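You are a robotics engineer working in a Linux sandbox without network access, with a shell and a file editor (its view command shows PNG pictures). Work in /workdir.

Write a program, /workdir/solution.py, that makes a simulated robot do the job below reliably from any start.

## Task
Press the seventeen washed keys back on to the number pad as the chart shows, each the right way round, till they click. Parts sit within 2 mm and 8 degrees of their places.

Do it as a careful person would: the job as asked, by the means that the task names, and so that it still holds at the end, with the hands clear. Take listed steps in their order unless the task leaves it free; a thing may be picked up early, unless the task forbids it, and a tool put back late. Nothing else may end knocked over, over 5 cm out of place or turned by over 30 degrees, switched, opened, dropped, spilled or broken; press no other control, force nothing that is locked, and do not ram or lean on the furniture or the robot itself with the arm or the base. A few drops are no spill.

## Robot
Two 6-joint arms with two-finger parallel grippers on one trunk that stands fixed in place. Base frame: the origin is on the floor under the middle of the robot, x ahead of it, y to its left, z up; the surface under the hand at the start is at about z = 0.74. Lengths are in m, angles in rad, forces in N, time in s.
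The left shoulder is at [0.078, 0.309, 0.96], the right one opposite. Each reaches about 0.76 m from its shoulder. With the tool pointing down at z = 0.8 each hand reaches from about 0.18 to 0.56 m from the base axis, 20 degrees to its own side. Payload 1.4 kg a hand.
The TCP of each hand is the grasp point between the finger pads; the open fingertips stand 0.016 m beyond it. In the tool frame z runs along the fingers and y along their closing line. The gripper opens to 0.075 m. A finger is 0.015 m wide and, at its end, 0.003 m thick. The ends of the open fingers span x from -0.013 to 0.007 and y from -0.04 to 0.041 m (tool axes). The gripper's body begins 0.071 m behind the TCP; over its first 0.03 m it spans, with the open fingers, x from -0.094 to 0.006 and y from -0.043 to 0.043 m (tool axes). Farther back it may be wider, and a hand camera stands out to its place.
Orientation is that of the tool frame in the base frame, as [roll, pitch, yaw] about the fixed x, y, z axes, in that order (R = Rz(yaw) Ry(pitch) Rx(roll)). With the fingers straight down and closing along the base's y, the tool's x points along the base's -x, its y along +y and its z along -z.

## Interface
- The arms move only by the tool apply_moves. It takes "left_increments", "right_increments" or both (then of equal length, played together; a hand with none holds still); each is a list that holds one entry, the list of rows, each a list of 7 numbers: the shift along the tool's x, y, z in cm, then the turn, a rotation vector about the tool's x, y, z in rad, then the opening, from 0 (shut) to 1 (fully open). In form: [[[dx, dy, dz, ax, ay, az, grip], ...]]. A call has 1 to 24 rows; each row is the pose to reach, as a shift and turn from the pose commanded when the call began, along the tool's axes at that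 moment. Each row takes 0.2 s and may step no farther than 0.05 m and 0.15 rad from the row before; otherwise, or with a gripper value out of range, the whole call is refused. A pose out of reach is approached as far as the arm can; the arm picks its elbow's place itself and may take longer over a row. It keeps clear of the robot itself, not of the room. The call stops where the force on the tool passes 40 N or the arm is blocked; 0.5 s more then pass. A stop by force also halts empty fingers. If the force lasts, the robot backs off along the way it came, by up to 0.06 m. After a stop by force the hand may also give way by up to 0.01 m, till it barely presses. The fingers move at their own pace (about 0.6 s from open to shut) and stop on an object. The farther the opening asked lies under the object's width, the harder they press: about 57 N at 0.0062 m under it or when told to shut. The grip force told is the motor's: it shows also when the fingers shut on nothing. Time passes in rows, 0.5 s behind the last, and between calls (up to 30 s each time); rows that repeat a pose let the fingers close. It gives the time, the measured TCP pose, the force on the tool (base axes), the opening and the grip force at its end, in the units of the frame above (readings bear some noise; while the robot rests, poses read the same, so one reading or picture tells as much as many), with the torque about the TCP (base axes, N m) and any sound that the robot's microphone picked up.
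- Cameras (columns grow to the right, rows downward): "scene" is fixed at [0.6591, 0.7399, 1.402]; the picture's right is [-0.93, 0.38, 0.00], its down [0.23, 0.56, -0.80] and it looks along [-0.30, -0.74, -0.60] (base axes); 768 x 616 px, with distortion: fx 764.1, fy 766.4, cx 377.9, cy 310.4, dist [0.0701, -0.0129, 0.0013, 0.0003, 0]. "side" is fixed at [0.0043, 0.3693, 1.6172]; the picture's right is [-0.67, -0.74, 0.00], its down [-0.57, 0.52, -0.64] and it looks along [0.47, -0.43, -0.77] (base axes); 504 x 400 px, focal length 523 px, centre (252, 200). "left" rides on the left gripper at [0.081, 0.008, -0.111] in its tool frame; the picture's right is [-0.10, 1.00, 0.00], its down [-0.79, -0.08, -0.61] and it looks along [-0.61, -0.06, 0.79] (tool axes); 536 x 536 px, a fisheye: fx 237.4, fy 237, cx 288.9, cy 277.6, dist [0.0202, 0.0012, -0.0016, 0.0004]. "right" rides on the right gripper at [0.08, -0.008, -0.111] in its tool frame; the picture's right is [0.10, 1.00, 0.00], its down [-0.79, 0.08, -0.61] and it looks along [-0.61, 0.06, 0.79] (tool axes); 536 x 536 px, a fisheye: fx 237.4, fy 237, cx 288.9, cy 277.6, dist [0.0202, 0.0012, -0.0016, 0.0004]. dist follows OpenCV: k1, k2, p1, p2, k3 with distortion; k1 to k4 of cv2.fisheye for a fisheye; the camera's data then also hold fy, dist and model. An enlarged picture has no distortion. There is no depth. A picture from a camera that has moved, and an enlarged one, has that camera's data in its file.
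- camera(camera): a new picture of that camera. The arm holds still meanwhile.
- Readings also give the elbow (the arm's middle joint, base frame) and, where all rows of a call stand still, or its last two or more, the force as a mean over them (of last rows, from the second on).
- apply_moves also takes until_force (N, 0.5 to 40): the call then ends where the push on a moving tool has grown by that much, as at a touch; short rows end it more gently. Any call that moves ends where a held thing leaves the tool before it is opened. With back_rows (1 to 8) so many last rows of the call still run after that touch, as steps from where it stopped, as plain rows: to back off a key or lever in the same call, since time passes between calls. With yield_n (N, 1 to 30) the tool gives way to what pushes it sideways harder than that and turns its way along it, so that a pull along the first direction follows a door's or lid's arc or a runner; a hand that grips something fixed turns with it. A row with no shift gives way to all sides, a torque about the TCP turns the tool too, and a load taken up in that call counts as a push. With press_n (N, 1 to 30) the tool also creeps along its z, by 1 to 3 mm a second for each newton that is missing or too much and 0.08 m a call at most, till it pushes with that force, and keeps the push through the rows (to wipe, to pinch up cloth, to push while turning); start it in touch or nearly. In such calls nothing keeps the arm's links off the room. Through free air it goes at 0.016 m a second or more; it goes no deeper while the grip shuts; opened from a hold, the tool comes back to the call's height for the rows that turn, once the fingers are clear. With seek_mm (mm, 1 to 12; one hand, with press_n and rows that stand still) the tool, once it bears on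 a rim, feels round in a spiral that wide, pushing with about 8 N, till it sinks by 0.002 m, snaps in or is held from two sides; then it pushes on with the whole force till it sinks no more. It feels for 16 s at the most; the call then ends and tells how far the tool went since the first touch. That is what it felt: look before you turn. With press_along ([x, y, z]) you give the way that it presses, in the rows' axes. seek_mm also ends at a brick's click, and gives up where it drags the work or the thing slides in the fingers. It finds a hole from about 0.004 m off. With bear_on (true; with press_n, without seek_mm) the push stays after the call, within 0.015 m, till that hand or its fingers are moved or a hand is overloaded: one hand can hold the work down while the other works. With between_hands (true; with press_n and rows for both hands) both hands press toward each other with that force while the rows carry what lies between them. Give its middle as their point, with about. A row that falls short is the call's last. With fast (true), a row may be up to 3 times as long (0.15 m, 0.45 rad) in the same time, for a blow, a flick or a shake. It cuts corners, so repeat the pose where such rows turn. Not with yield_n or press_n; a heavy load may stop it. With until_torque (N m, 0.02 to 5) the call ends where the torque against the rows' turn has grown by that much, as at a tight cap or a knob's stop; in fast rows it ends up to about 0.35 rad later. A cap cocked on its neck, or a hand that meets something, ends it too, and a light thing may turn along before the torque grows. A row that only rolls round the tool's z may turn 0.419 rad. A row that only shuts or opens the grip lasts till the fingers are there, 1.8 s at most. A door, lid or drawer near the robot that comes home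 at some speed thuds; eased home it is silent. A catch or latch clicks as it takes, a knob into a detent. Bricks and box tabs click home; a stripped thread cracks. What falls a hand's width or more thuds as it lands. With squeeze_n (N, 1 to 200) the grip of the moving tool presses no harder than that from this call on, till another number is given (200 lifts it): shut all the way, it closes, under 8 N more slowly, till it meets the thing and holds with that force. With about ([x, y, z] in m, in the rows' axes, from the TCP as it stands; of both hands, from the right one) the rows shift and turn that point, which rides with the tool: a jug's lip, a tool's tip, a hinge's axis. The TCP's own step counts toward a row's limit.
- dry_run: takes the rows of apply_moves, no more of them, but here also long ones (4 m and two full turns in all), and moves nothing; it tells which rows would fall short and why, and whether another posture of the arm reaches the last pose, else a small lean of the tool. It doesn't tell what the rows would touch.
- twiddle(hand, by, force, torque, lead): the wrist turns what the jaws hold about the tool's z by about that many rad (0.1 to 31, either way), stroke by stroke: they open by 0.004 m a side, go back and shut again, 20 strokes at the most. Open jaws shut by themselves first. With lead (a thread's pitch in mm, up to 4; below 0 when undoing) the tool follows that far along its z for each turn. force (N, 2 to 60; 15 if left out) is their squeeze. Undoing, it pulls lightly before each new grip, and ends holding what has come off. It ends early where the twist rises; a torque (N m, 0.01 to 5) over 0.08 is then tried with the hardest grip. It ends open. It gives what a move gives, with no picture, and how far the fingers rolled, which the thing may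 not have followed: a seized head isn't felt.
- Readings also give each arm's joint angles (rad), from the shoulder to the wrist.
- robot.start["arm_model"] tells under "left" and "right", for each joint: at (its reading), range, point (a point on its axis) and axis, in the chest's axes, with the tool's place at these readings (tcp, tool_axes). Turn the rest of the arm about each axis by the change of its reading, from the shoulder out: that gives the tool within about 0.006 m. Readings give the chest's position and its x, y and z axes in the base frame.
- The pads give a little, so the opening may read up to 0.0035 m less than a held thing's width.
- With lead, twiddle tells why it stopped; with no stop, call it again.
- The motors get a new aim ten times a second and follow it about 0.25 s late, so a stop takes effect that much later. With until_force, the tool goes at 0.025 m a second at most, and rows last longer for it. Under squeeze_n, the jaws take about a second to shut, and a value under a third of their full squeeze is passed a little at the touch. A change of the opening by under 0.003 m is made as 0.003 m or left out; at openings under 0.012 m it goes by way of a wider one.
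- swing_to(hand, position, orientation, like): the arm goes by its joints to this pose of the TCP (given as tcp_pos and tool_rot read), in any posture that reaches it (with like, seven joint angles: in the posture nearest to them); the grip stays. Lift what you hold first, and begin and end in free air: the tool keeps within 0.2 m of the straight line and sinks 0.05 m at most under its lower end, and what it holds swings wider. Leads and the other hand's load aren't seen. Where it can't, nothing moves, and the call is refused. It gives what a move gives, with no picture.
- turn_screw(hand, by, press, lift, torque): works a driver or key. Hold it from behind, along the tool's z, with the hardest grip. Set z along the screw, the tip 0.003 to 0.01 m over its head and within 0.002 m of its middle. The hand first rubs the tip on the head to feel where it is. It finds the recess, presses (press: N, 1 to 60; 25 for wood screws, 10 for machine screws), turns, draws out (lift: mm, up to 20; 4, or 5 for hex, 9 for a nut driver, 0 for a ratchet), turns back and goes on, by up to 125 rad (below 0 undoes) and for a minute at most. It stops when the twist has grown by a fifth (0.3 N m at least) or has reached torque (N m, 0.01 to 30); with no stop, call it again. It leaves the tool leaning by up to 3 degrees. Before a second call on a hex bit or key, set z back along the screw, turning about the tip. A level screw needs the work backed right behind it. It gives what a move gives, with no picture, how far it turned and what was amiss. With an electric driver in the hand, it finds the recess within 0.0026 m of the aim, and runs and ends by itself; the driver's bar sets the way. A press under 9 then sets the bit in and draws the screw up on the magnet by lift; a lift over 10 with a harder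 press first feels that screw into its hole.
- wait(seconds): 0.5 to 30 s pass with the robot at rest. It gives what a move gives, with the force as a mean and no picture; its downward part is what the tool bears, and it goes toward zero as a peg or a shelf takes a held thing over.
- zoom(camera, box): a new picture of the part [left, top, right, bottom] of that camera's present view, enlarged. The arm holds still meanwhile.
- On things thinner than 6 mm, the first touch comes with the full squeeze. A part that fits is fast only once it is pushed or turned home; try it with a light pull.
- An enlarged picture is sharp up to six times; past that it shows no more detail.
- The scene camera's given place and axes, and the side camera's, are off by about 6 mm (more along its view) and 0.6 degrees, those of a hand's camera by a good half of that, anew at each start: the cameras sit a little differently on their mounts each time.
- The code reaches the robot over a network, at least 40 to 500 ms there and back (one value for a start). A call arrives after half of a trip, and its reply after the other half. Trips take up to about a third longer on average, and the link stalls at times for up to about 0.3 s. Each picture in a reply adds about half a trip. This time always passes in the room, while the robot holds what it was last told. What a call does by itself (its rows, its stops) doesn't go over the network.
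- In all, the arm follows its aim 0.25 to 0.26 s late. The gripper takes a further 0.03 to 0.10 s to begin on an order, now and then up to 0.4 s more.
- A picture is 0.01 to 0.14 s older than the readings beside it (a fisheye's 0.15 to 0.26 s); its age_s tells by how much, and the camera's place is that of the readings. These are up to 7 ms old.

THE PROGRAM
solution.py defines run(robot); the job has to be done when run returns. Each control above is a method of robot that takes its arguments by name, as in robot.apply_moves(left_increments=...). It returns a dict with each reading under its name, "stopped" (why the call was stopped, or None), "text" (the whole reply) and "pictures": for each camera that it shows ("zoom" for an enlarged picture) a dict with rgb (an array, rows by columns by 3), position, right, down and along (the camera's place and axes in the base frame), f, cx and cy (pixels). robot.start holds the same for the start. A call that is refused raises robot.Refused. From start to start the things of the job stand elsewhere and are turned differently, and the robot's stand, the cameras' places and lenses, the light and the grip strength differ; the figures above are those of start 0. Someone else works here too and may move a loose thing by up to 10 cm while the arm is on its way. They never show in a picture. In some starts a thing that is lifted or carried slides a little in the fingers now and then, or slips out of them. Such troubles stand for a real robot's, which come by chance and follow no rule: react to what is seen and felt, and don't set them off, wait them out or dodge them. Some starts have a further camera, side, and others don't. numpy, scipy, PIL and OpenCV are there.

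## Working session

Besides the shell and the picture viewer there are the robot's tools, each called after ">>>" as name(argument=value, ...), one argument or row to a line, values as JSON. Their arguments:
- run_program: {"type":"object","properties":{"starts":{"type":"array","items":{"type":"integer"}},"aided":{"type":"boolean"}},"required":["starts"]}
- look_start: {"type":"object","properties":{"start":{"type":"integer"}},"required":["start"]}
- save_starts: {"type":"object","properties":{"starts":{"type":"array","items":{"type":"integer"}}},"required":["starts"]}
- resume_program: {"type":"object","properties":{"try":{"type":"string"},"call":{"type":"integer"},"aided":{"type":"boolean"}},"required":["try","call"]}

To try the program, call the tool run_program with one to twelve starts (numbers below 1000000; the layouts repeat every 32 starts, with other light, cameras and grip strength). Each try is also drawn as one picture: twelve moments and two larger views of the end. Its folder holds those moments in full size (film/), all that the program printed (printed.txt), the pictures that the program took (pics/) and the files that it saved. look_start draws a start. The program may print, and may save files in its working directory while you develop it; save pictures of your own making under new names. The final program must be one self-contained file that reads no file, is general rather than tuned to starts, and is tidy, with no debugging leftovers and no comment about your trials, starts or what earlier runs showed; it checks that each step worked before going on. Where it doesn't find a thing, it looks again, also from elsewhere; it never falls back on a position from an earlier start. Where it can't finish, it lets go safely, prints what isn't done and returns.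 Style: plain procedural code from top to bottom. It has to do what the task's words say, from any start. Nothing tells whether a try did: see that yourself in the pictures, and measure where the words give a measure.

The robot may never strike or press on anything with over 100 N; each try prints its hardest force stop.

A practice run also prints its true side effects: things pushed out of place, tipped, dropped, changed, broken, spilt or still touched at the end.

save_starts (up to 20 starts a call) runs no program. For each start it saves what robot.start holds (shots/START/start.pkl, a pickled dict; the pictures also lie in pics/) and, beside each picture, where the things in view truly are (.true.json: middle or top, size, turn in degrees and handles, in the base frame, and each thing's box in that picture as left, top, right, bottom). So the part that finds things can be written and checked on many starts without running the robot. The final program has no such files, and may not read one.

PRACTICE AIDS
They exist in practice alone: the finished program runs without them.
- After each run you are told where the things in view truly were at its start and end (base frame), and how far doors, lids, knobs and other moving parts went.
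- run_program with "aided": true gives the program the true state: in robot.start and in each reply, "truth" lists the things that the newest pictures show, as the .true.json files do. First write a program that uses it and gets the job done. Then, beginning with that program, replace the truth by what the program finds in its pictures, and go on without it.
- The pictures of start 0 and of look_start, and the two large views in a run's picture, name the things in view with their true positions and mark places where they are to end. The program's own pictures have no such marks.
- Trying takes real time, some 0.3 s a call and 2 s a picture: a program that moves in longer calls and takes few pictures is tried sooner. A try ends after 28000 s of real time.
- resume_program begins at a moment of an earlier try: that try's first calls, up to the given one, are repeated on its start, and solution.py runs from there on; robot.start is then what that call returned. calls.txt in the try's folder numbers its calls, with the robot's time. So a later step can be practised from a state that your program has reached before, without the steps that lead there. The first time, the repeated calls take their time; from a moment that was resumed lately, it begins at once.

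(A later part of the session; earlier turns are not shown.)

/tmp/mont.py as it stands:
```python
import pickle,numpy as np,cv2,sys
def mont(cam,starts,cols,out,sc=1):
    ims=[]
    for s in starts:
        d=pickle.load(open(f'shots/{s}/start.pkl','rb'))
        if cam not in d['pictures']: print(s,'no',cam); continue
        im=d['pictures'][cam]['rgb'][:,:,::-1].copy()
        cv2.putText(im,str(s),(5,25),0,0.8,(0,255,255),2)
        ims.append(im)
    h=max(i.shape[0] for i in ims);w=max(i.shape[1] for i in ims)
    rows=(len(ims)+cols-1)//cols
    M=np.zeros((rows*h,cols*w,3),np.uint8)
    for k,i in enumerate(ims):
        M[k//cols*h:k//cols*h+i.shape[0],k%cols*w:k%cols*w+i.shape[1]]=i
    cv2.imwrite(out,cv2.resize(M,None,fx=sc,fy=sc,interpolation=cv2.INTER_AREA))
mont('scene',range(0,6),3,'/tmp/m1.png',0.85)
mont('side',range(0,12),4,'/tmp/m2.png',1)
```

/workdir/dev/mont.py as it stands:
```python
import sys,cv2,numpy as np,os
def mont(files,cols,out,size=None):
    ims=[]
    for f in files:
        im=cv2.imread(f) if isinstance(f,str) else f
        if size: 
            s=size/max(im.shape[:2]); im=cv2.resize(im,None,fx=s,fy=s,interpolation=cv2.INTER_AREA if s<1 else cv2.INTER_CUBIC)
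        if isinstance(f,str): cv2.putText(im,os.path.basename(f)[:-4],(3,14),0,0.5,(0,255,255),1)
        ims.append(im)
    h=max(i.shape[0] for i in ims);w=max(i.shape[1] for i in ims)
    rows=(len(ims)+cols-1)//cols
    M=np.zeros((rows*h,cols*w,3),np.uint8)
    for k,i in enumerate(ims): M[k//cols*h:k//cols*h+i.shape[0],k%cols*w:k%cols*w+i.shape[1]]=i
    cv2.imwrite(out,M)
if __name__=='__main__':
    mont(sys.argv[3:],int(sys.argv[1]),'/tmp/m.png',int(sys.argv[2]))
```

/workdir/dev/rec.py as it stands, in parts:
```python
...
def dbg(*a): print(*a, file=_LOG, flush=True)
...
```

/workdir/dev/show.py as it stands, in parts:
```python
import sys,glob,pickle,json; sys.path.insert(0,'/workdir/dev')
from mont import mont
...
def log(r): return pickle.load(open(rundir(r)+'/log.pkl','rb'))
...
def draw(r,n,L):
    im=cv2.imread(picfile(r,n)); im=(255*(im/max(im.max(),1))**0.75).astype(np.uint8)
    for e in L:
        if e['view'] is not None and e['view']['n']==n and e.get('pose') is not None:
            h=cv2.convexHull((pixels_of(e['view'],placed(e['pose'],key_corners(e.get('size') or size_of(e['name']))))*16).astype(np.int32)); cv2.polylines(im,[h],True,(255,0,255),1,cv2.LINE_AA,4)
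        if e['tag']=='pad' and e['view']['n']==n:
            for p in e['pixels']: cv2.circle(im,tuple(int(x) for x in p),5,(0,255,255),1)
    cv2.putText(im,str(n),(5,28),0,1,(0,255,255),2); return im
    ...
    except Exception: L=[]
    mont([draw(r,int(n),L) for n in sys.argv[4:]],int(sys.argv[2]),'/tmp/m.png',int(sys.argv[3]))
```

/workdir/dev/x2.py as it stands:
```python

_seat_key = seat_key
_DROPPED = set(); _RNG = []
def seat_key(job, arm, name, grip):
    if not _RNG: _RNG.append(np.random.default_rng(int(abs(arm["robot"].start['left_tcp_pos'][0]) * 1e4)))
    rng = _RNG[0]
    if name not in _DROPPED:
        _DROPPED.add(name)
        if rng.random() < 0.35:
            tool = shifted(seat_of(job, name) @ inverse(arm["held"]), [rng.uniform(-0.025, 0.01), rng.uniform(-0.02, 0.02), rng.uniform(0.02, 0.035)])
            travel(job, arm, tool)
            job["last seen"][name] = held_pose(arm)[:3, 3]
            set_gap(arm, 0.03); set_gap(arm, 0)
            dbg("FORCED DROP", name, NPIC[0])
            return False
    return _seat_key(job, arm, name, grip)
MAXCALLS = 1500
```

>>> run_program(
  starts=[32,33,34,35,36,37,38,25,27,28,31,108],
  aided=true,
)

```text
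start 32: the program crashed; ended at 3018 s after 1500 calls; force stops 0; side effects: np plus is still touched; picture: runs/025_start32/film.png
truly, at the start (base frame, m): blue key middle [0.481, -0.258, 0.747], turned -112.0 degrees; grey key middle [0.385, 0.198, 0.747], turned -81.0 degrees; grey key middle [0.489, 0.206, 0.747], turned -91.0 degrees; grey key middle [0.545, 0.21, 0.747], turned -62.0 degrees; white key middle [0.314, -0.128, 0.747], turned -107.0 degrees; white key middle [0.602, 0.057, 0.747], turned -128.0 degrees; white key middle [0.609, -0.242, 0.747], turned -104.0 degrees; grey key middle [0.382, 0.242, 0.747], turned -94.0 degrees; white key middle [0.662, -0.21, 0.747], turned -150.0 degrees; white key middle [0.549, 0.263, 0.747], turned -65.0 degrees; white key middle [0.46, 0.084, 0.747], turned -74.0 degrees; white key middle [0.479, -0.393, 0.747], turned -82.0 degrees; white key middle [0.456, -0.176, 0.747], turned -98.0 degrees; white key middle [0.386, -0.05, 0.747], turned -38.0 degrees; orange key middle [0.386, -0.236, 0.747], turned -95.0 degrees; white key middle [0.377, -0.285, 0.747], turned -14.0 degrees
truly, at the end (base frame, m): blue key middle [0.532, -0.001, 0.772], turned -90.0 degrees; grey key middle [0.532, -0.02, 0.772], turned -90.0 degrees; grey key middle [0.532, -0.039, 0.772], turned -90.0 degrees; grey key middle [0.532, -0.058, 0.772], turned 90.0 degrees; white key middle [0.513, -0.001, 0.772], turned -90.0 degrees; white key middle [0.513, -0.02, 0.772], turned -90.0 degrees; white key middle [0.513, -0.039, 0.772], turned -90.0 degrees; grey key middle [0.33, -0.247, 0.767], turned 9.0 degrees; white key middle [0.493, -0.001, 0.772], turned -90.0 degrees; white key middle [0.493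, -0.02, 0.772], turned -90.0 degrees; white key middle [0.493, -0.039, 0.772], turned -91.0 degrees; white key middle [0.479, -0.393, 0.747], turned -82.0 degrees; white key middle [0.456, -0.176, 0.747], turned -98.0 degrees; white key middle [0.386, -0.05, 0.747], turned -38.0 degrees; orange key middle [0.386, -0.236, 0.747], turned -94.0 degrees; white key middle [0.377, -0.285, 0.747], turned -14.0 degrees
call cap

start 33: the program crashed; ended at 3211 s after 1500 calls; force stops 0; side effects: np one is still touched; picture: runs/025_start33/film.png
truly, at the start (base frame, m): blue key middle [0.376, -0.145, 0.747], turned -73.0 degrees; grey key middle [0.507, 0.238, 0.747], turned -84.0 degrees; grey key middle [0.337, 0.234, 0.747], turned -78.0 degrees; grey key middle [0.618, 0.206, 0.747], turned -50.0 degrees; white key middle [0.509, -0.189, 0.747], turned -77.0 degrees; white key middle [0.555, 0.192, 0.747], turned -139.0 degrees; white key middle [0.655, -0.253, 0.747], turned -97.0 degrees; grey key middle [0.491, 0.321, 0.747], turned -64.0 degrees; white key middle [0.61, -0.212, 0.747], turned -119.0 degrees; white key middle [0.369, 0.326, 0.747], turned -122.0 degrees; white key middle [0.396, 0.12, 0.747], turned -76.0 degrees; white key middle [0.475, -0.286, 0.747], turned -60.0 degrees; white key middle [0.574, -0.121, 0.747], turned -62.0 degrees; white key middle [0.433, -0.169, 0.747], turned -54.0 degrees; orange key middle [0.367, -0.201, 0.747], turned -108.0 degrees; white key middle [0.401, -0.1, 0.747], turned -7.0 degrees
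truly, at the end (base frame, m): blue key middle [0.532, 0.049, 0.772], turned -90.0 degrees; grey key middle [0.532, 0.03, 0.772], turned -90.0 degrees; grey key middle [0.532, 0.011, 0.772], turned -90.0 degrees; grey key middle [0.531, -0.008, 0.772], turned 90.0 degrees; white key middle [0.512, 0.049, 0.772], turned -90.0 degrees; white key middle [0.512, 0.03, 0.772], turned -89.0 degrees; white key middle [0.512, 0.011, 0.772], turned -90.0 degrees; grey key middle [0.503, -0.008, 0.772], turned -90.0 degrees; white key middle [0.493, 0.049, 0.772], turned -90.0 degrees; white key middle [0.493, 0.03, 0.772], turned -90.0 degrees; white key middle [0.493, 0.011, 0.772], turned -90.0 degrees; white key middle [0.318, 0.256, 0.77], turned -10.0 degrees; white key middle [0.365, -0.008, 0.747], turned -90.0 degrees; white key middle [0.433, -0.169, 0.747], turned -54.0 degrees; orange key middle [0.367, -0.201, 0.747], turned -108.0 degrees; white key middle [0.401, -0.1, 0.747], turned -7.0 degrees
call cap

start 34: the program crashed; ended at 2939 s after 1500 calls; force stops 0; side effects: none; picture: runs/025_start34/film.png
truly, at the start (base frame, m): blue key middle [0.364, -0.131, 0.747], turned -113.0 degrees; grey key middle [0.362, 0.091, 0.747], turned -86.0 degrees; grey key middle [0.361, 0.177, 0.747], turned -105.0 degrees; grey key middle [0.506, 0.176, 0.747], turned -78.0 degrees; white key middle [0.382, -0.065, 0.747], turned -55.0 degrees; white key middle [0.548, 0.104, 0.747], turned -81.0 degrees; white key middle [0.524, -0.389, 0.747], turned -42.0 degrees; grey key middle [0.425, 0.168, 0.747], turned -79.0 degrees; white key middle [0.564, -0.258, 0.747], turned -123.0 degrees; white key middle [0.303, 0.146, 0.747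], turned -127.0 degrees; white key middle [0.492, 0.136, 0.747], turned -54.0 degrees; white key middle [0.392, -0.327, 0.747], turned -95.0 degrees; white key middle [0.446, -0.165, 0.747], turned -104.0 degrees; white key middle [0.555, -0.187, 0.747], turned -32.0 degrees; orange key middle [0.497, -0.349, 0.747], turned -89.0 degrees; white key middle [0.39, -0.176, 0.747], turned 25.0 degrees
truly, at the end (base frame, m): blue key middle [0.532, -0.002, 0.772], turned -90.0 degrees; grey key middle [0.532, -0.021, 0.772], turned -90.0 degrees; grey key middle [0.532, -0.04, 0.772], turned 0.0 degrees; grey key middle [0.532, -0.059, 0.772], turned -90.0 degrees; white key middle [0.513, -0.002, 0.772], turned -90.0 degrees; white key middle [0.513, -0.021, 0.772], turned -90.0 degrees; white key middle [0.513, -0.04, 0.772], turned -90.0 degrees; grey key middle [0.425, 0.168, 0.747], turned -79.0 degrees; white key middle [0.494, -0.002, 0.772], turned -90.0 degrees; white key middle [0.494, -0.021, 0.772], turned -90.0 degrees; white key middle [0.492, 0.136, 0.747], turned -54.0 degrees; white key middle [0.392, -0.327, 0.747], turned -95.0 degrees; white key middle [0.446, -0.165, 0.747], turned -104.0 degrees; white key middle [0.555, -0.187, 0.747], turned -32.0 degrees; orange key middle [0.497, -0.349, 0.747], turned -89.0 degrees; white key middle [0.39, -0.176, 0.747], turned 25.0 degrees
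call cap

start 35: the program crashed; ended at 3274 s after 1500 calls; force stops 0; side effects: none; picture: runs/025_start35/film.png
truly, at the start (base frame, m): blue key middle [0.541, -0.197, 0.747], turned -75.0 degrees; grey key middle [0.427, 0.027, 0.747], turned -53.0 degrees; grey key middle [0.43, 0.085, 0.747], turned -90.0 degrees; grey key middle [0.531, 0.136, 0.747], turned -54.0 degrees; white key middle [0.387, -0.159, 0.747], turned -80.0 degrees; white key middle [0.53, 0.029, 0.747], turned -127.0 degrees; white key middle [0.569, -0.4, 0.747], turned -66.0 degrees; grey key middle [0.599, 0.24, 0.747], turned -98.0 degrees; white key middle [0.603, -0.197, 0.747], turned -140.0 degrees; white key middle [0.499, 0.239, 0.747], turned -97.0 degrees; white key middle [0.592, 0.043, 0.747], turned -53.0 degrees; white key middle [0.599, -0.443, 0.747], turned -89.0 degrees; white key middle [0.586, -0.266, 0.747], turned -99.0 degrees; white key middle [0.462, -0.217, 0.747], turned -55.0 degrees; orange key middle [0.44, -0.296, 0.747], turned -89.0 degrees; white key middle [0.544, -0.345, 0.747], turned 18.0 degrees
truly, at the end (base frame, m): blue key middle [0.581, -0.052, 0.772], turned -90.0 degrees; grey key middle [0.669, -0.052, 0.748], turned -88.0 degrees; grey key middle [0.335, -0.267, 0.747], turned 5.0 degrees; grey key middle [0.336, -0.261, 0.762], turned 144.0 degrees; white key middle [0.562, -0.052, 0.772], turned -90.0 degrees; white key middle [0.385, 0.011, 0.747], turned -90.0 degrees; white key middle [0.569, -0.4, 0.747], turned -66.0 degrees; grey key middle [0.599, 0.24, 0.747], turned -98.0 degrees; white key middle [0.606, -0.195, 0.747], turned -134.0 degrees; white key middle [0.499, 0.239, 0.747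], turned -97.0 degrees; white key middle [0.592, 0.043, 0.747], turned -53.0 degrees; white key middle [0.599, -0.443, 0.747], turned -89.0 degrees; white key middle [0.586, -0.266, 0.747], turned -99.0 degrees; white key middle [0.462, -0.217, 0.747], turned -55.0 degrees; orange key middle [0.44, -0.296, 0.747], turned -89.0 degrees; white key middle [0.544, -0.345, 0.747], turned 18.0 degrees
call cap

start 36: the program crashed; ended at 2773 s after 1500 calls; force stops 0; side effects: none; picture: runs/025_start36/film.png
truly, at the start (base frame, m): blue key middle [0.319, -0.257, 0.747], turned -78.0 degrees; grey key middle [0.502, 0.132, 0.747], turned -49.0 degrees; grey key middle [0.426, 0.128, 0.747], turned -78.0 degrees; grey key middle [0.509, -0.012, 0.747], turned -29.0 degrees; white key middle [0.482, -0.33, 0.747], turned -118.0 degrees; white key middle [0.509, 0.071, 0.747], turned -94.0 degrees; white key middle [0.609, -0.388, 0.747], turned -98.0 degrees; grey key middle [0.597, 0.217, 0.747], turned -108.0 degrees; white key middle [0.645, -0.333, 0.747], turned 19.0 degrees; white key middle [0.304, 0.176, 0.747], turned -99.0 degrees; white key middle [0.462, 0.073, 0.747], turned -34.0 degrees; white key middle [0.424, -0.385, 0.747], turned -73.0 degrees; white key middle [0.56, -0.271, 0.747], turned -79.0 degrees; white key middle [0.385, -0.281, 0.747], turned -67.0 degrees; orange key middle [0.493, -0.431, 0.747], turned -113.0 degrees; white key middle [0.46, -0.236, 0.747], turned -7.0 degrees
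truly, at the end (base frame, m): blue key middle [0.532, -0.101, 0.772], turned -90.0 degrees; grey key middle [0.532, -0.12, 0.772], turned -90.0 degrees; grey key middle [0.532, -0.139, 0.772], turned -90.0 degrees; grey key middle [0.532, -0.158, 0.772], turned -90.0 degrees; white key middle [0.513, -0.101, 0.772], turned -90.0 degrees; white key middle [0.513, -0.12, 0.772], turned -90.0 degrees; white key middle [0.513, -0.139, 0.772], turned -90.0 degrees; grey key middle [0.504, -0.158, 0.772], turned 90.0 degrees; white key middle [0.494, -0.101, 0.772], turned -90.0 degrees; white key middle [0.494, -0.12, 0.772], turned -90.0 degrees; white key middle [0.494, -0.139, 0.772], turned -90.0 degrees; white key middle [0.475, -0.101, 0.772], turned -90.0 degrees; white key middle [0.475, -0.12, 0.772], turned -90.0 degrees; white key middle [0.475, -0.139, 0.772], turned -90.0 degrees; orange key middle [0.493, -0.431, 0.747], turned -113.0 degrees; white key middle [0.456, -0.111, 0.772], turned -90.0 degrees
call cap

start 37: the program crashed; ended at 2931 s after 1500 calls; force stops 0; side effects: np seven is still touched; np eight is still touched; picture: runs/025_start37/film.png
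truly, at the start (base frame, m): blue key middle [0.504, -0.231, 0.747], turned -129.0 degrees; grey key middle [0.551, 0.112, 0.747], turned -64.0 degrees; grey key middle [0.449, 0.086, 0.747], turned -46.0 degrees; grey key middle [0.494, 0.124, 0.747], turned -82.0 degrees; white key middle [0.452, -0.181, 0.747], turned -82.0 degrees; white key middle [0.625, 0.053, 0.747], turned -81.0 degrees; white key middle [0.549, -0.447, 0.747], turned -94.0 degrees; grey key middle [0.561, 0.16, 0.747], turned -104.0 degrees; white key middle [0.572, -0.242, 0.747], turned -138.0 degrees; white key middle [0.5, 0.184, 0.747], turned -102.0 degrees; white key middle [0.431, 0.037, 0.747], turned -70.0 degrees; white key middle [0.592, -0.408, 0.747], turned -81.0 degrees; white key middle [0.487, -0.285, 0.747], turned -41.0 degrees; white key middle [0.63, -0.21, 0.747], turned -33.0 degrees; orange key middle [0.434, -0.358, 0.747], turned -49.0 degrees; white key middle [0.538, -0.338, 0.747], turned 10.0 degrees
truly, at the end (base frame, m): blue key middle [0.583, -0.102, 0.772], turned -90.0 degrees; grey key middle [0.583, -0.121, 0.772], turned -90.0 degrees; grey key middle [0.576, -0.228, 0.748], turned -29.0 degrees; grey key middle [0.583, -0.159, 0.772], turned -90.0 degrees; white key middle [0.564, -0.102, 0.772], turned -90.0 degrees; white key middle [0.538, -0.128, 0.773], turned -1.0 degrees; white key middle [0.549, -0.447, 0.747], turned -94.0 degrees; grey key middle [0.561, 0.16, 0.747], turned -104.0 degrees; white key middle [0.571, -0.247, 0.747], turned -132.0 degrees; white key middle [0.5, 0.184, 0.747], turned -102.0 degrees; white key middle [0.431, 0.037, 0.747], turned -70.0 degrees; white key middle [0.592, -0.408, 0.747], turned -81.0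 degrees; white key middle [0.487, -0.285, 0.747], turned -41.0 degrees; white key middle [0.396, -0.265, 0.747], turned -90.0 degrees; orange key middle [0.434, -0.358, 0.747], turned -49.0 degrees; white key middle [0.538, -0.338, 0.747], turned 10.0 degrees
call cap

start 38: the program crashed; ended at 3231 s after 1500 calls; force stops 1, the hardest at 40 N; side effects: none; picture: runs/025_start38/film.png
truly, at the start (base frame, m): blue key middle [0.31, -0.129, 0.747], turned -133.0 degrees; grey key middle [0.6, 0.145, 0.747], turned -76.0 degrees; grey key middle [0.31, 0.185, 0.747], turned -50.0 degrees; grey key middle [0.566, 0.203, 0.747], turned -30.0 degrees; white key middle [0.437, -0.146, 0.747], turned -85.0 degrees; white key middle [0.431, 0.176, 0.747], turned -102.0 degrees; white key middle [0.51, -0.227, 0.747], turned -79.0 degrees; grey key middle [0.368, 0.148, 0.747], turned -125.0 degrees; white key middle [0.461, -0.252, 0.747], turned 168.0 degrees; white key middle [0.508, 0.179, 0.747], turned -95.0 degrees; white key middle [0.388, 0.101, 0.747], turned -32.0 degrees; white key middle [0.404, -0.303, 0.747], turned -88.0 degrees; white key middle [0.531, -0.129, 0.747], turned -52.0 degrees; white key middle [0.383, -0.178, 0.747], turned -64.0 degrees; orange key middle [0.385, -0.36, 0.747], turned -97.0 degrees; white key middle [0.606, -0.154, 0.747], turned -14.0 degrees
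truly, at the end (base frame, m): blue key middle [0.502, -0.008, 0.772], turned 0.0 degrees; grey key middle [0.531, -0.02, 0.772], turned -90.0 degrees; grey key middle [0.531, -0.039, 0.772], turned -90.0 degrees; grey key middle [0.531, -0.058, 0.772], turned 90.0 degrees; white key middle [0.381, -0.049, 0.748], turned -90.0 degrees; white key middle [0.431, 0.176, 0.747], turned -102.0 degrees; white key middle [0.51, -0.227, 0.747], turned -79.0 degrees; grey key middle [0.368, 0.148, 0.747], turned -125.0 degrees; white key middle [0.461, -0.252, 0.747], turned 168.0 degrees; white key middle [0.508, 0.173, 0.747], turned -96.0 degrees; white key middle [0.388, 0.101, 0.747], turned -32.0 degrees; white key middle [0.404, -0.303, 0.747], turned -88.0 degrees; white key middle [0.532, -0.138, 0.747], turned -63.0 degrees; white key middle [0.383, -0.178, 0.747], turned -64.0 degrees; orange key middle [0.385, -0.36, 0.747], turned -97.0 degrees; white key middle [0.363, 0.003, 0.747], turned -90.0 degrees
The left arm stays where it is: it found no way there; nothing moved
call cap

start 25: the program ran to its end; ended at 2864 s after 1345 calls; force stops 0; side effects: none; picture: runs/025_start25/film.png
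truly, at the start (base frame, m): blue key middle [0.341, -0.216, 0.747], turned -129.0 degrees; grey key middle [0.552, 0.029, 0.747], turned -66.0 degrees; grey key middle [0.354, 0.044, 0.747], turned -111.0 degrees; grey key middle [0.556, 0.169, 0.747], turned -70.0 degrees; white key middle [0.38, -0.257, 0.747], turned -86.0 degrees; white key middle [0.589, 0.115, 0.747], turned -101.0 degrees; white key middle [0.47, -0.437, 0.747], turned -111.0 degrees; grey key middle [0.36, 0.144, 0.747], turned -112.0 degrees; white key middle [0.518, -0.186, 0.747], turned 98.0 degrees; white key middle [0.561, 0.255, 0.747], turned -122.0 degrees; white key middle [0.496, 0.106, 0.747], turned -47.0 degrees; white key middle [0.343, -0.353, 0.747], turned -71.0 degrees; white key middle [0.534, -0.263, 0.747], turned 88.0 degrees; white key middle [0.6, -0.229, 0.747], turned -67.0 degrees; orange key middle [0.618, -0.325, 0.747], turned -121.0 degrees; white key middle [0.482, -0.288, 0.747], turned 20.0 degrees
truly, at the end (base frame, m): blue key middle [0.532, -0.052, 0.772], turned -90.0 degrees; grey key middle [0.532, -0.071, 0.772], turned -89.0 degrees; grey key middle [0.532, -0.09, 0.772], turned -90.0 degrees; grey key middle [0.532, -0.109, 0.772], turned 90.0 degrees; white key middle [0.513, -0.052, 0.772], turned -90.0 degrees; white key middle [0.513, -0.071, 0.772], turned -90.0 degrees; white key middle [0.513, -0.09, 0.772], turned -90.0 degrees; grey key middle [0.503, -0.109, 0.772], turned 90.0 degrees; white key middle [0.494, -0.052, 0.772], turned -90.0 degrees; white key middle [0.494, -0.071, 0.772], turned -90.0 degrees; white key middle [0.494, -0.09, 0.772], turned -90.0 degrees; white key middle [0.475, -0.052, 0.772], turned -90.0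 degrees; white key middle [0.475, -0.071, 0.772], turned -90.0 degrees; white key middle [0.475, -0.09, 0.772], turned -90.0 degrees; orange key middle [0.465, -0.109, 0.772], turned -90.0 degrees; white key middle [0.456, -0.062, 0.772], turned -90.0 degrees
All seventeen keys are home.

start 27: the program ran to its end; ended at 2612 s after 1246 calls; force stops 0; side effects: none; picture: runs/025_start27/film.png
truly, at the start (base frame, m): blue key middle [0.455, -0.13, 0.747], turned -73.0 degrees; grey key middle [0.549, 0.175, 0.747], turned -88.0 degrees; grey key middle [0.441, 0.279, 0.747], turned -70.0 degrees; grey key middle [0.544, 0.334, 0.747], turned -67.0 degrees; white key middle [0.451, -0.038, 0.747], turned -97.0 degrees; white key middle [0.623, 0.153, 0.747], turned -81.0 degrees; white key middle [0.557, -0.262, 0.747], turned -84.0 degrees; grey key middle [0.577, 0.421, 0.747], turned -84.0 degrees; white key middle [0.485, -0.196, 0.747], turned -114.0 degrees; white key middle [0.341, 0.36, 0.747], turned -115.0 degrees; white key middle [0.374, 0.186, 0.747], turned -101.0 degrees; white key middle [0.39, -0.181, 0.747], turned -101.0 degrees; white key middle [0.623, -0.137, 0.747], turned 2.0 degrees; white key middle [0.589, -0.028, 0.747], turned -80.0 degrees; orange key middle [0.615, -0.258, 0.747], turned -62.0 degrees; white key middle [0.571, -0.109, 0.747], turned -120.0 degrees
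truly, at the end (base frame, m): blue key middle [0.532, 0.099, 0.772], turned -90.0 degrees; grey key middle [0.532, 0.08, 0.772], turned -90.0 degrees; grey key middle [0.532, 0.061, 0.772], turned -90.0 degrees; grey key middle [0.532, 0.042, 0.772], turned -90.0 degrees; white key middle [0.513, 0.099, 0.772], turned -90.0 degrees; white key middle [0.3, 0.267, 0.747], turned 83.0 degrees; white key middle [0.513, 0.061, 0.772], turned -90.0 degrees; grey key middle [0.503, 0.042, 0.772], turned -90.0 degrees; white key middle [0.494, 0.099, 0.772], turned -90.0 degrees; white key middle [0.494, 0.08, 0.772], turned -90.0 degrees; white key middle [0.494, 0.061, 0.772], turned -90.0 degrees; white key middle [0.304, 0.265, 0.761], turned -98.0 degrees; white key middle [0.475, 0.08, 0.772], turned -90.0 degrees; white key middle [0.474, 0.061, 0.772], turned -90.0 degrees; orange key middle [0.465, 0.042, 0.772], turned -90.0 degrees; white key middle [0.456, 0.089, 0.772], turned -90.0 degrees
Not done: these keys are not home: 8, 1

start 28: the program crashed; ended at 3115 s after 1500 calls; force stops 0; side effects: np three is still touched; picture: runs/025_start28/film.png
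truly, at the start (base frame, m): blue key middle [0.383, -0.124, 0.747], turned -125.0 degrees; grey key middle [0.392, 0.265, 0.747], turned -39.0 degrees; grey key middle [0.345, 0.195, 0.747], turned -117.0 degrees; grey key middle [0.49, 0.287, 0.747], turned -53.0 degrees; white key middle [0.508, -0.045, 0.747], turned -72.0 degrees; white key middle [0.538, 0.195, 0.747], turned -103.0 degrees; white key middle [0.555, -0.22, 0.747], turned -45.0 degrees; grey key middle [0.549, 0.354, 0.747], turned -111.0 degrees; white key middle [0.657, -0.163, 0.747], turned -96.0 degrees; white key middle [0.445, 0.351, 0.747], turned -136.0 degrees; white key middle [0.547, 0.24, 0.747], turned -44.0 degrees; white key middle [0.444, -0.275, 0.747], turned -102.0 degrees; white key middle [0.557, -0.069, 0.747], turned 48.0 degrees; white key middle [0.498, -0.137, 0.747], turned -55.0 degrees; orange key middle [0.371, -0.262, 0.747], turned -30.0 degrees; white key middle [0.41, -0.052, 0.747], turned -4.0 degrees
truly, at the end (base frame, m): blue key middle [0.533, 0.099, 0.772], turned -90.0 degrees; grey key middle [0.533, 0.08, 0.772], turned -90.0 degrees; grey key middle [0.533, 0.061, 0.772], turned 90.0 degrees; grey key middle [0.533, 0.042, 0.772], turned 90.0 degrees; white key middle [0.514, 0.099, 0.772], turned -90.0 degrees; white key middle [0.514, 0.08, 0.772], turned -90.0 degrees; white key middle [0.514, 0.061, 0.772], turned -90.0 degrees; grey key middle [0.504, 0.042, 0.772], turned -90.0 degrees; white key middle [0.495, 0.099, 0.772], turned -90.0 degrees; white key middle [0.495, 0.08, 0.772], turned -90.0 degrees; white key middle [0.495, 0.061, 0.772], turned -90.0 degrees; white key middle [0.476, 0.099, 0.772], turned -90.0 degrees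; white key middle [0.476, 0.08, 0.772], turned -90.0 degrees; white key middle [0.477, 0.058, 0.778], turned -90.0 degrees; orange key middle [0.371, -0.262, 0.747], turned -30.0 degrees; white key middle [0.41, -0.052, 0.747], turned -4.0 degrees
call cap

start 31: the program crashed; ended at 3048 s after 1500 calls; force stops 0; side effects: np four is still touched; picture: runs/025_start31/film.png
truly, at the start (base frame, m): blue key middle [0.51, -0.318, 0.747], turned -81.0 degrees; grey key middle [0.504, 0.151, 0.747], turned -93.0 degrees; grey key middle [0.421, 0.168, 0.747], turned -67.0 degrees; grey key middle [0.457, 0.122, 0.747], turned -97.0 degrees; white key middle [0.447, -0.161, 0.747], turned -85.0 degrees; white key middle [0.538, 0.057, 0.747], turned -96.0 degrees; white key middle [0.511, -0.376, 0.747], turned -97.0 degrees; grey key middle [0.377, 0.212, 0.747], turned -121.0 degrees; white key middle [0.558, -0.33, 0.747], turned -119.0 degrees; white key middle [0.363, 0.154, 0.747], turned -114.0 degrees; white key middle [0.374, -0.003, 0.747], turned -78.0 degrees; white key middle [0.442, -0.353, 0.747], turned -57.0 degrees; white key middle [0.541, -0.21, 0.747], turned -79.0 degrees; white key middle [0.379, -0.146, 0.747], turned -62.0 degrees; orange key middle [0.493, -0.423, 0.747], turned -56.0 degrees; white key middle [0.397, -0.191, 0.747], turned 23.0 degrees
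truly, at the end (base frame, m): blue key middle [0.532, -0.052, 0.772], turned -90.0 degrees; grey key middle [0.532, -0.071, 0.772], turned -89.0 degrees; grey key middle [0.532, -0.09, 0.772], turned -90.0 degrees; grey key middle [0.532, -0.109, 0.772], turned 90.0 degrees; white key middle [0.513, -0.052, 0.772], turned -90.0 degrees; white key middle [0.513, -0.071, 0.772], turned -90.0 degrees; white key middle [0.513, -0.09, 0.772], turned -91.0 degrees; grey key middle [0.377, 0.212, 0.747], turned -121.0 degrees; white key middle [0.558, -0.331, 0.747], turned -119.0 degrees; white key middle [0.363, 0.154, 0.747], turned -114.0 degrees; white key middle [0.374, -0.003, 0.747], turned -78.0 degrees; white key middle [0.442, -0.353, 0.747], turned -57.0 degrees; white key middle [0.542, -0.212, 0.747], turned -79.0 degrees; white key middle [0.379, -0.146, 0.747], turned -62.0 degrees; orange key middle [0.493, -0.423, 0.747], turned -56.0 degrees; white key middle [0.397, -0.191, 0.747], turned 23.0 degrees
call cap

start 108: the program crashed; ended at 2817 s after 1500 calls; force stops 0; side effects: none; picture: runs/025_start108/film.png
truly, at the start (base frame, m): blue key middle [0.538, -0.203, 0.747], turned -74.0 degrees; grey key middle [0.55, 0.324, 0.747], turned -33.0 degrees; grey key middle [0.419, 0.318, 0.747], turned -84.0 degrees; grey key middle [0.681, 0.184, 0.747], turned -93.0 degrees; white key middle [0.43, -0.093, 0.747], turned -70.0 degrees; white key middle [0.499, 0.167, 0.747], turned -82.0 degrees; white key middle [0.646, -0.247, 0.747], turned -85.0 degrees; grey key middle [0.625, 0.387, 0.747], turned -52.0 degrees; white key middle [0.685, -0.083, 0.747], turned -86.0 degrees; white key middle [0.487, 0.354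, 0.747], turned -127.0 degrees; white key middle [0.568, 0.21, 0.747], turned -57.0 degrees; white key middle [0.615, -0.161, 0.747], turned -97.0 degrees; white key middle [0.494, -0.091, 0.747], turned -31.0 degrees; white key middle [0.669, 0.037, 0.747], turned -71.0 degrees; orange key middle [0.554, -0.27, 0.747], turned -83.0 degrees; white key middle [0.487, -0.046, 0.747], turned -4.0 degrees
truly, at the end (base frame, m): blue key middle [0.582, 0.099, 0.772], turned -90.0 degrees; grey key middle [0.582, 0.08, 0.772], turned 90.0 degrees; grey key middle [0.582, 0.061, 0.772], turned -90.0 degrees; grey key middle [0.582, 0.042, 0.772], turned -90.0 degrees; white key middle [0.563, 0.099, 0.772], turned -91.0 degrees; white key middle [0.563, 0.08, 0.772], turned -90.0 degrees; white key middle [0.562, 0.061, 0.772], turned -90.0 degrees; grey key middle [0.553, 0.042, 0.772], turned -90.0 degrees; white key middle [0.543, 0.099, 0.772], turned -90.0 degrees; white key middle [0.543, 0.08, 0.772], turned -90.0 degrees; white key middle [0.543, 0.061, 0.772], turned -90.0 degrees; white key middle [0.524, 0.099, 0.772], turned -90.0 degrees; white key middle [0.524, 0.08, 0.772], turned -90.0 degrees; white key middle [0.504, 0.051, 0.773], turned -109.0 degrees; orange key middle [0.554, -0.27, 0.747], turned -83.0 degrees; white key middle [0.487, -0.046, 0.747], turned -4.0 degrees
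The left arm stays where it is: it found no way there; nothing moved
call cap
```

```bash
cd /workdir; cat > dev/story.py <<'E'
import sys,re,glob
def story(d):
    out=[]; n=0
    for l in open(d+'/dbg.txt'):
        w=l.split()
        if not w: continue
        if w[0] in('see',): n=w[2]
        if w[0] in('held','check','read','fallen','over'): n=w[1]
        if l.startswith('FORCED'): out.append('\n   DROP %s@%s'%(w[2],w[3]))
        elif w[0]=='CHANGE': out.append('chg%s%s'%(w[1],'-' if w[-1]=='None' else ''))
        elif w[0]=='SCOOP': out.append('scoop%s:%.0f'%(w[1],float(w[2])*1000))
        elif w[0]=='KEY':
            out.append(w[1]+('(t%s)'%w[-1] if int(w[-1])>30 else 'r' if float(w[3])>3.2 else ''))
        elif w[0]=='PRESS': out.append('P'+w[1])
        elif w[0]=='NO': out.append('NOPLAN@%s'%n)
        elif w[0]=='SET' and not out[-1].startswith('\n'): out.append('aside@%s'%n)
        elif w[0]=='PAD' and w[1]=='MOVED?': out.append('moved@%s'%w[2])
        elif w[0]=='>>' and 'blocked' not in l: out.append('SLIP' if 'left the tool' in l else 'FORCE' if 'force' in l else l.strip()[:30])
        elif w[0]=='see' and w[-1]=='True': out.append('unseen@%s'%n)
    return ' '.join(out)
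for d in sorted(glob.glob('/workdir/runs/%03d_start%s'%(int(sys.argv[1]),sys.argv[2] if sys.argv[2:] else '*'))): print(d.split('start')[1],story(d))
E
python dev/story.py 25
```

```text
108 Numr Num / 
   DROP /@69 chg72 scoop74:18 /(t105) / x - 7r 7 8 
   DROP 8@134 chg137 scoop139:13 chg142 scoop144:0 chg144 scoop146:0 8(t104) chg153 scoop155:0 8(t104) unseen@159 8r 8 aside@171 8 9r 9 
   DROP 9@189 chg192 scoop194:20 9 4r 4 
   DROP 4@216 chg219 scoop221:18 4(t180) 4(t105) unseen@256 4(t105) 4(t105) >> left hand out of reach, app >> left hand out of reach, app >> left hand out of reach, app 4(t105) >> left hand out of reach, app chg302- chg302 SLIP scoop304:5 4r 4 5 6 + 1r 1 
   DROP 1@377 chg380 scoop382:18 1 2r 2 3
25 Num 
   DROP Num@61 chg64- Num aside@71 Num / x -r - 
   DROP -@110 chg113 scoop115:0 -(t180) unseen@146 chg148 scoop150:0 -(t179) unseen@154 chg156 scoop158:0 -(t179) unseen@162 chg164- -(t179) unseen@168 chg170- -(t179) unseen@174 chg176- -(t179) unseen@180 chg182- -(t179) unseen@186 chg188- -(t179) unseen@192 chg194- -(t179) unseen@198 chg200- -(t179) unseen@204 chg206- -(t179) unseen@210 chg212- -(t179) unseen@216 chg218- -(t106) -(t104) -r - 7 8r 8 9 4r 4 5r 5 6 +r + 
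   DROP +@365 chg372 scoop374:17 + 1 2r 2 3 0 Del Enter
27 unseen@54 Numr Num aside@61 Num / x - 7 
   DROP 7@100 chg103- 7(t105) 7 8 
   DROP 8@128 chg131 scoop133:24 chg136 scoop138:0 chg138 scoop140:0 8(t180) chg149 scoop151:0 chg151 scoop153:0 8(t105) chg162 scoop164:1 chg164 scoop166:0 8(t107) NOPLAN@185 chg191 scoop193:0 chg193 scoop195:0 8(t107) NOPLAN@204 chg210 scoop212:0 chg212 scoop214:0 8(t107) NOPLAN@224 9r 9 4r 4 5 6 + 1r 1 
   DROP 1@286 1(t104) 1(t107) NOPLAN@321 1(t107) NOPLAN@336 1(t107) NOPLAN@350 2r 2 3r 3 0r 0 Del 
   DROP Del@395 chg398 scoop400:18 Del Enter
28 Num / x 
   DROP x@79 chg86 scoop88:17 chg91- x - 
   DROP -@107 chg110- -(t105) -r - 7r 7 8 9r 9 4r 4 
   DROP 4@180 chg183- chg183- 4(t104) 4 5 
   DROP 5@207 chg210 scoop212:18 5 6 
   DROP 6@232 chg235 scoop237:18 chg240- chg240 scoop242:0 6(t105) 6r 6 + 
   DROP +@289 chg292- chg292 scoop294:0 +(t105) +(t179) unseen@326 chg328 scoop330:0 chg330 scoop332:0 +(t179) unseen@342 chg344- chg344 scoop346:0 +(t179) unseen@356 + 1r 1 2r SLIP 2r 2 3 
   DROP 3@446 chg451 scoop453:0 chg453- 3(t180) unseen@485 chg487 scoop489:18 3r 3
31 Num 
   DROP Num@58 chg61 scoop63:18 chg66 scoop68:0 chg68 scoop70:0 Num(t179) Num(t105) Numr Num /r / xr x -r - 
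   DROP -@155 chg162 scoop164:0 chg164 scoop166:0 -(t105) unseen@223 chg227 scoop229:0 -(t180) unseen@289 -(t105) unseen@350 -(t105) -(t104) -r - 7 
   DROP 7@465 chg472 SLIP scoop474:0 7(t180) unseen@503 chg507 scoop509:20 7r 7 8r SLIP chg539- 8(t105) 8r 8 9 unseen@584 9 4
32 Num / xr x -r - 
   DROP -@100 chg103 SLIP scoop105:0 -(t105) unseen@138 chg141 scoop143:18 -(t180) unseen@150 -(t179) -(t105) unseen@166 -(t179) -(t105) unseen@181 - 7r 7 
   DROP 7@221 7(t179) 7(t180) 7r 7 8 9 4r 4 5 
   DROP 5@352 5(t105) chg364 scoop366:0 5r 5 6 unseen@382 6(t106) 6(t105) 6 +r + 
   DROP +@464 chg467- chg467 scoop469:0 +(t103)
33 Numr Num / aside@94 / unseen@98 chg100 scoop102:0 /r / x SLIP 
   DROP x@124 x(t105) chg139 scoop141:0 chg141 scoop143:0 x(t104) x - 
   DROP -@168 -(t104) chg180 scoop182:0 chg182 scoop184:0 -(t105) - 7r 7 8 
   DROP 8@230 chg233 scoop235:18 SLIP chg238 scoop240:24 8(t179) 8(t105) chg258 scoop260:0 chg260 scoop262:0 8(t180) unseen@265 chg267 scoop269:0 chg269 scoop271:0 8r 8 9 4r 4 
   DROP 4@332 chg336- 4(t104) 4r 4 5 6 
   DROP 6@394 chg397 scoop399:18 6r 6 + 1 
   DROP 1@431 chg434 scoop436:14 chg439 scoop441:0 chg441 scoop443:0 1(t105) 1
34 Num 
   DROP Num@84 chg87 scoop89:18 chg92 scoop94:0 chg94 scoop96:0 Num(t180) Num(t104) Numr Num / xr x 
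   DROP x@165 chg172- x(t180) chg188 scoop190:0 chg190 scoop192:0 x(t104) xr x -r - 
   DROP -@244 chg251 scoop253:0 -r chg306 scoop308:0 chg308 scoop310:0 - 7 8 
   DROP 8@353 chg358 scoop360:0 chg360 scoop362:0 chg425 scoop427:17 chg432 scoop434:0 chg434 scoop436:0 8r 8 9 4 P4 5r 5 6
35 Num 
   DROP Num@58 chg61 scoop63:0 Num(t179) unseen@70 chg72 scoop74:0 chg74 scoop76:0 Num(t179) unseen@80 chg82 scoop84:20 chg87 scoop89:0 Numr Num aside@99 Num / 
   DROP /@118 chg122- /(t180) unseen@126 chg129- /(t179) unseen@134 chg136- /(t180) unseen@139 chg141- /(t179) unseen@144 chg146- /(t179) unseen@149 chg151- /(t179) unseen@154 chg157- /(t179) unseen@160 chg162- /(t179) unseen@165 chg167- chg167 scoop169:0 /(t179) unseen@172 chg174 scoop176:0 chg176 scoop178:0 /(t179) unseen@181 chg183- chg183 scoop185:0 /(t179) unseen@188 chg191- /(t179) unseen@194 chg196- /(t180) unseen@199 chg201- /(t179) unseen@204 chg207- /(t179) unseen@210 chg213- /(t179) unseen@216 chg218- chg218 scoop220:0 /(t179) unseen@223 x aside@227 x 
   DROP x@232 chg235 scoop237:0 chg237 scoop239:0 x(t180) chg248- chg248 scoop250:0 x(t104) chg257- chg257 scoop259:0 x(t179) unseen@267 chg269- chg269 scoop271:0 x(t179) unseen@274 chg276- x(t180) unseen@279 chg281- x(t179) unseen@284 chg286- x(t179) unseen@289 chg291- x(t179) unseen@294 chg297- x(t179) unseen@300 chg302- x(t179) unseen@306 chg308- chg308 scoop310:0 x(t179) unseen@313 chg315 scoop317:0 chg317 scoop319:0 x(t180) unseen@322 chg324- chg324 scoop326:0 x(t179) unseen@329 chg331- chg331 scoop333:0 x(t179) unseen@336 chg338- x(t180) unseen@341 chg343- x(t179) unseen@346 -r - aside@353 - aside@358 - aside@363 - 
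   DROP -@368 chg371- -(t105) chg380- chg450- -(t179) unseen@503 chg505- -(t180) unseen@509 chg511- -(t179) unseen@518 chg520- -(t179) unseen@527 chg529- -(t179) unseen@533 chg535- -(t179) unseen@539 7 unseen@540 chg542- 7r 7 8r 8
36 Numr Num /r / x - 7 8r 8 9 4r 4 5r 5 
   DROP 5@203 chg210 scoop212:18 5(t105) 5r 5 6 
   DROP 6@264 chg271 scoop273:20 6 +r + 
   DROP +@299 chg306 scoop308:36 chg313- + 1 
   DROP 1@333 chg340 scoop342:14 chg347 scoop349:0 chg349 scoop351:0 1(t104) unseen@356 1 2 3 0 
   DROP 0@420 0 Del 
   DROP Del@441
37 Num /r / x 
   DROP x@81 chg88- x(t179) unseen@100 chg104- x(t180) unseen@108 chg112- x(t180) unseen@116 chg120- x(t180) unseen@129 chg133- x(t180) unseen@137 chg141- x(t105) unseen@154 chg158- x(t180) unseen@162 chg166- x(t180) unseen@170 chg174- x(t180) unseen@178 chg182- x(t180) unseen@186 chg190- x(t179) unseen@199 chg203- x(t180) unseen@207 chg211- x(t179) unseen@220 chg224- x(t180) unseen@280 chg284- x(t179) unseen@293 chg297- x(t180) unseen@301 chg305- x(t180) unseen@340 -r - 7 SLIP 
   DROP 7@357 chg364 scoop366:0 chg366- 7(t180) unseen@372 chg376 scoop378:0 chg378- 7(t180) unseen@383 chg387 scoop389:0 chg389- 7(t105) chg401 scoop403:0 chg403- 7r 7 8r 8 
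   DROP 8@450 chg457 scoop459:0 chg459 scoop461:0 8(t180) unseen@470 chg474 scoop476:0 chg476- 8(t180) unseen@480 chg484- chg484 scoop486:0 8(t180) unseen@495 chg499- 8(t180) unseen@503 chg507 scoop509:0 chg509- 8(t179) unseen@518 chg522 scoop524:0 chg524- 8(t180) unseen@528 chg532 scoop534:0 chg534- 8(t180) unseen@543 chg547 SLIP scoop549:0 chg549 scoop551:0 8(t180) unseen@555 chg559- chg559 scoop561:0 8(t179) unseen@570 chg572 SLIP scoop574:0 chg574 scoop576:0 8(t180) unseen@580 chg584 scoop586:0 chg586- 8(t180) unseen@590 chg594- 8(t180) unseen@628 chg632 scoop634:0 chg634- 8(t180) unseen@638 chg642
38 Num 
   DROP Num@66 chg69 scoop71:0 chg135 scoop137:0 chg137 scoop139:0 chg204 scoop206:0 chg206 scoop208:0 / x -r - 
   DROP -@296 chg299- -(t105) unseen@305 chg308 scoop310:0 chg310 scoop312:0 -r - 7 
   DROP 7@349 chg352 scoop354:0 7(t105) 7(t105) >> left hand out of reach, app chg374 scoop376:0 7(t106) unseen@400 7(t180) unseen@421 chg423 scoop425:0 chg425 scoop427:0 7 aside@476 7 aside@487 7 aside@500 7 unseen@503 chg505 scoop507:0 chg507 scoop509:0 7(t105) FORCE 7(t105)
```

```bash
cd /workdir && cat > dev/multi.py <<'E'
import sys; sys.path.insert(0,'/workdir/dev')
from show import *
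Ls={}
def dr(a):
    r,n=a.split(':'); 
    if r not in Ls: Ls[r]=log(r)
    im=draw(r,int(n),Ls[r]); cv2.putText(im,r,(5,60),0,1,(0,255,255),2); return im
mont([dr(a) for a in sys.argv[3:]],int(sys.argv[1]),'/tmp/m.png',int(sys.argv[2]))
E
for s in 25:146 25:168 35:70 35:126 35:267 37:100 27:185 31:223 28:326 32:150; do f=runs/025_start${s%:*}/dbg.txt; awk -v N=${s#*:} '$1=="fallen" && $2<N && $5>0.65 {l=$0} END{print FILENAME, N, l}' $f; done
```

```text
runs/025_start25/dbg.txt 146   fallen 145 (1, 1) 0.81 [486.4 -22.5 756.8] 180
runs/025_start25/dbg.txt 168   fallen 167 (1, 1) 0.86 [484.1 -27.2 770. ] 179
runs/025_start35/dbg.txt 70   fallen 69 (1, 1) 0.82 [525.1 -37.  773.7] 179
runs/025_start35/dbg.txt 126   fallen 125 (1, 1) 0.66 [537.3 -28.5 755. ] 180
runs/025_start35/dbg.txt 267   fallen 266 (1, 1) 0.82 [524.3 -36.6 772.5] 179
runs/025_start37/dbg.txt 100   fallen 99 (1, 1) 0.82 [536.6 -61.5 763.5] 179
runs/025_start27/dbg.txt 185   fallen 156 (1, 1) 1.00 [361.1  91.7 751. ] 105
runs/025_start31/dbg.txt 223   fallen 222 (1, 1) 0.83 [ 545.7 -191.7  750.3] 105
runs/025_start28/dbg.txt 326   fallen 325 (1, 2) 0.66 [500.7 135.9 770. ] 179
runs/025_start32/dbg.txt 150   fallen 148 (1, 1) 0.93 [350.5 189.1 756.1] 180
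```

```bash
cd /workdir && grep -n "fallen.* 107$" runs/025_start27/dbg.txt | head -3; python dev/multi.py 5 400 25.25:144 25.25:145 25.25:146 25.25:167 25.35:69 25.35:125 25.35:266 25.37:99 25.31:222 25.31:223 25.28:325 25.32:148 25.32:150 25.27:184 25.27:203
```

```text
258:  fallen 185 (1, 1) 0.73 [ 584.8 -120.6  750.4] 107
277:  fallen 204 (1, 1) 0.71 [ 586.  -117.2  750. ] 107
298:  fallen 224 (1, 1) 0.87 [ 587.  -117.3  749.8] 107
```

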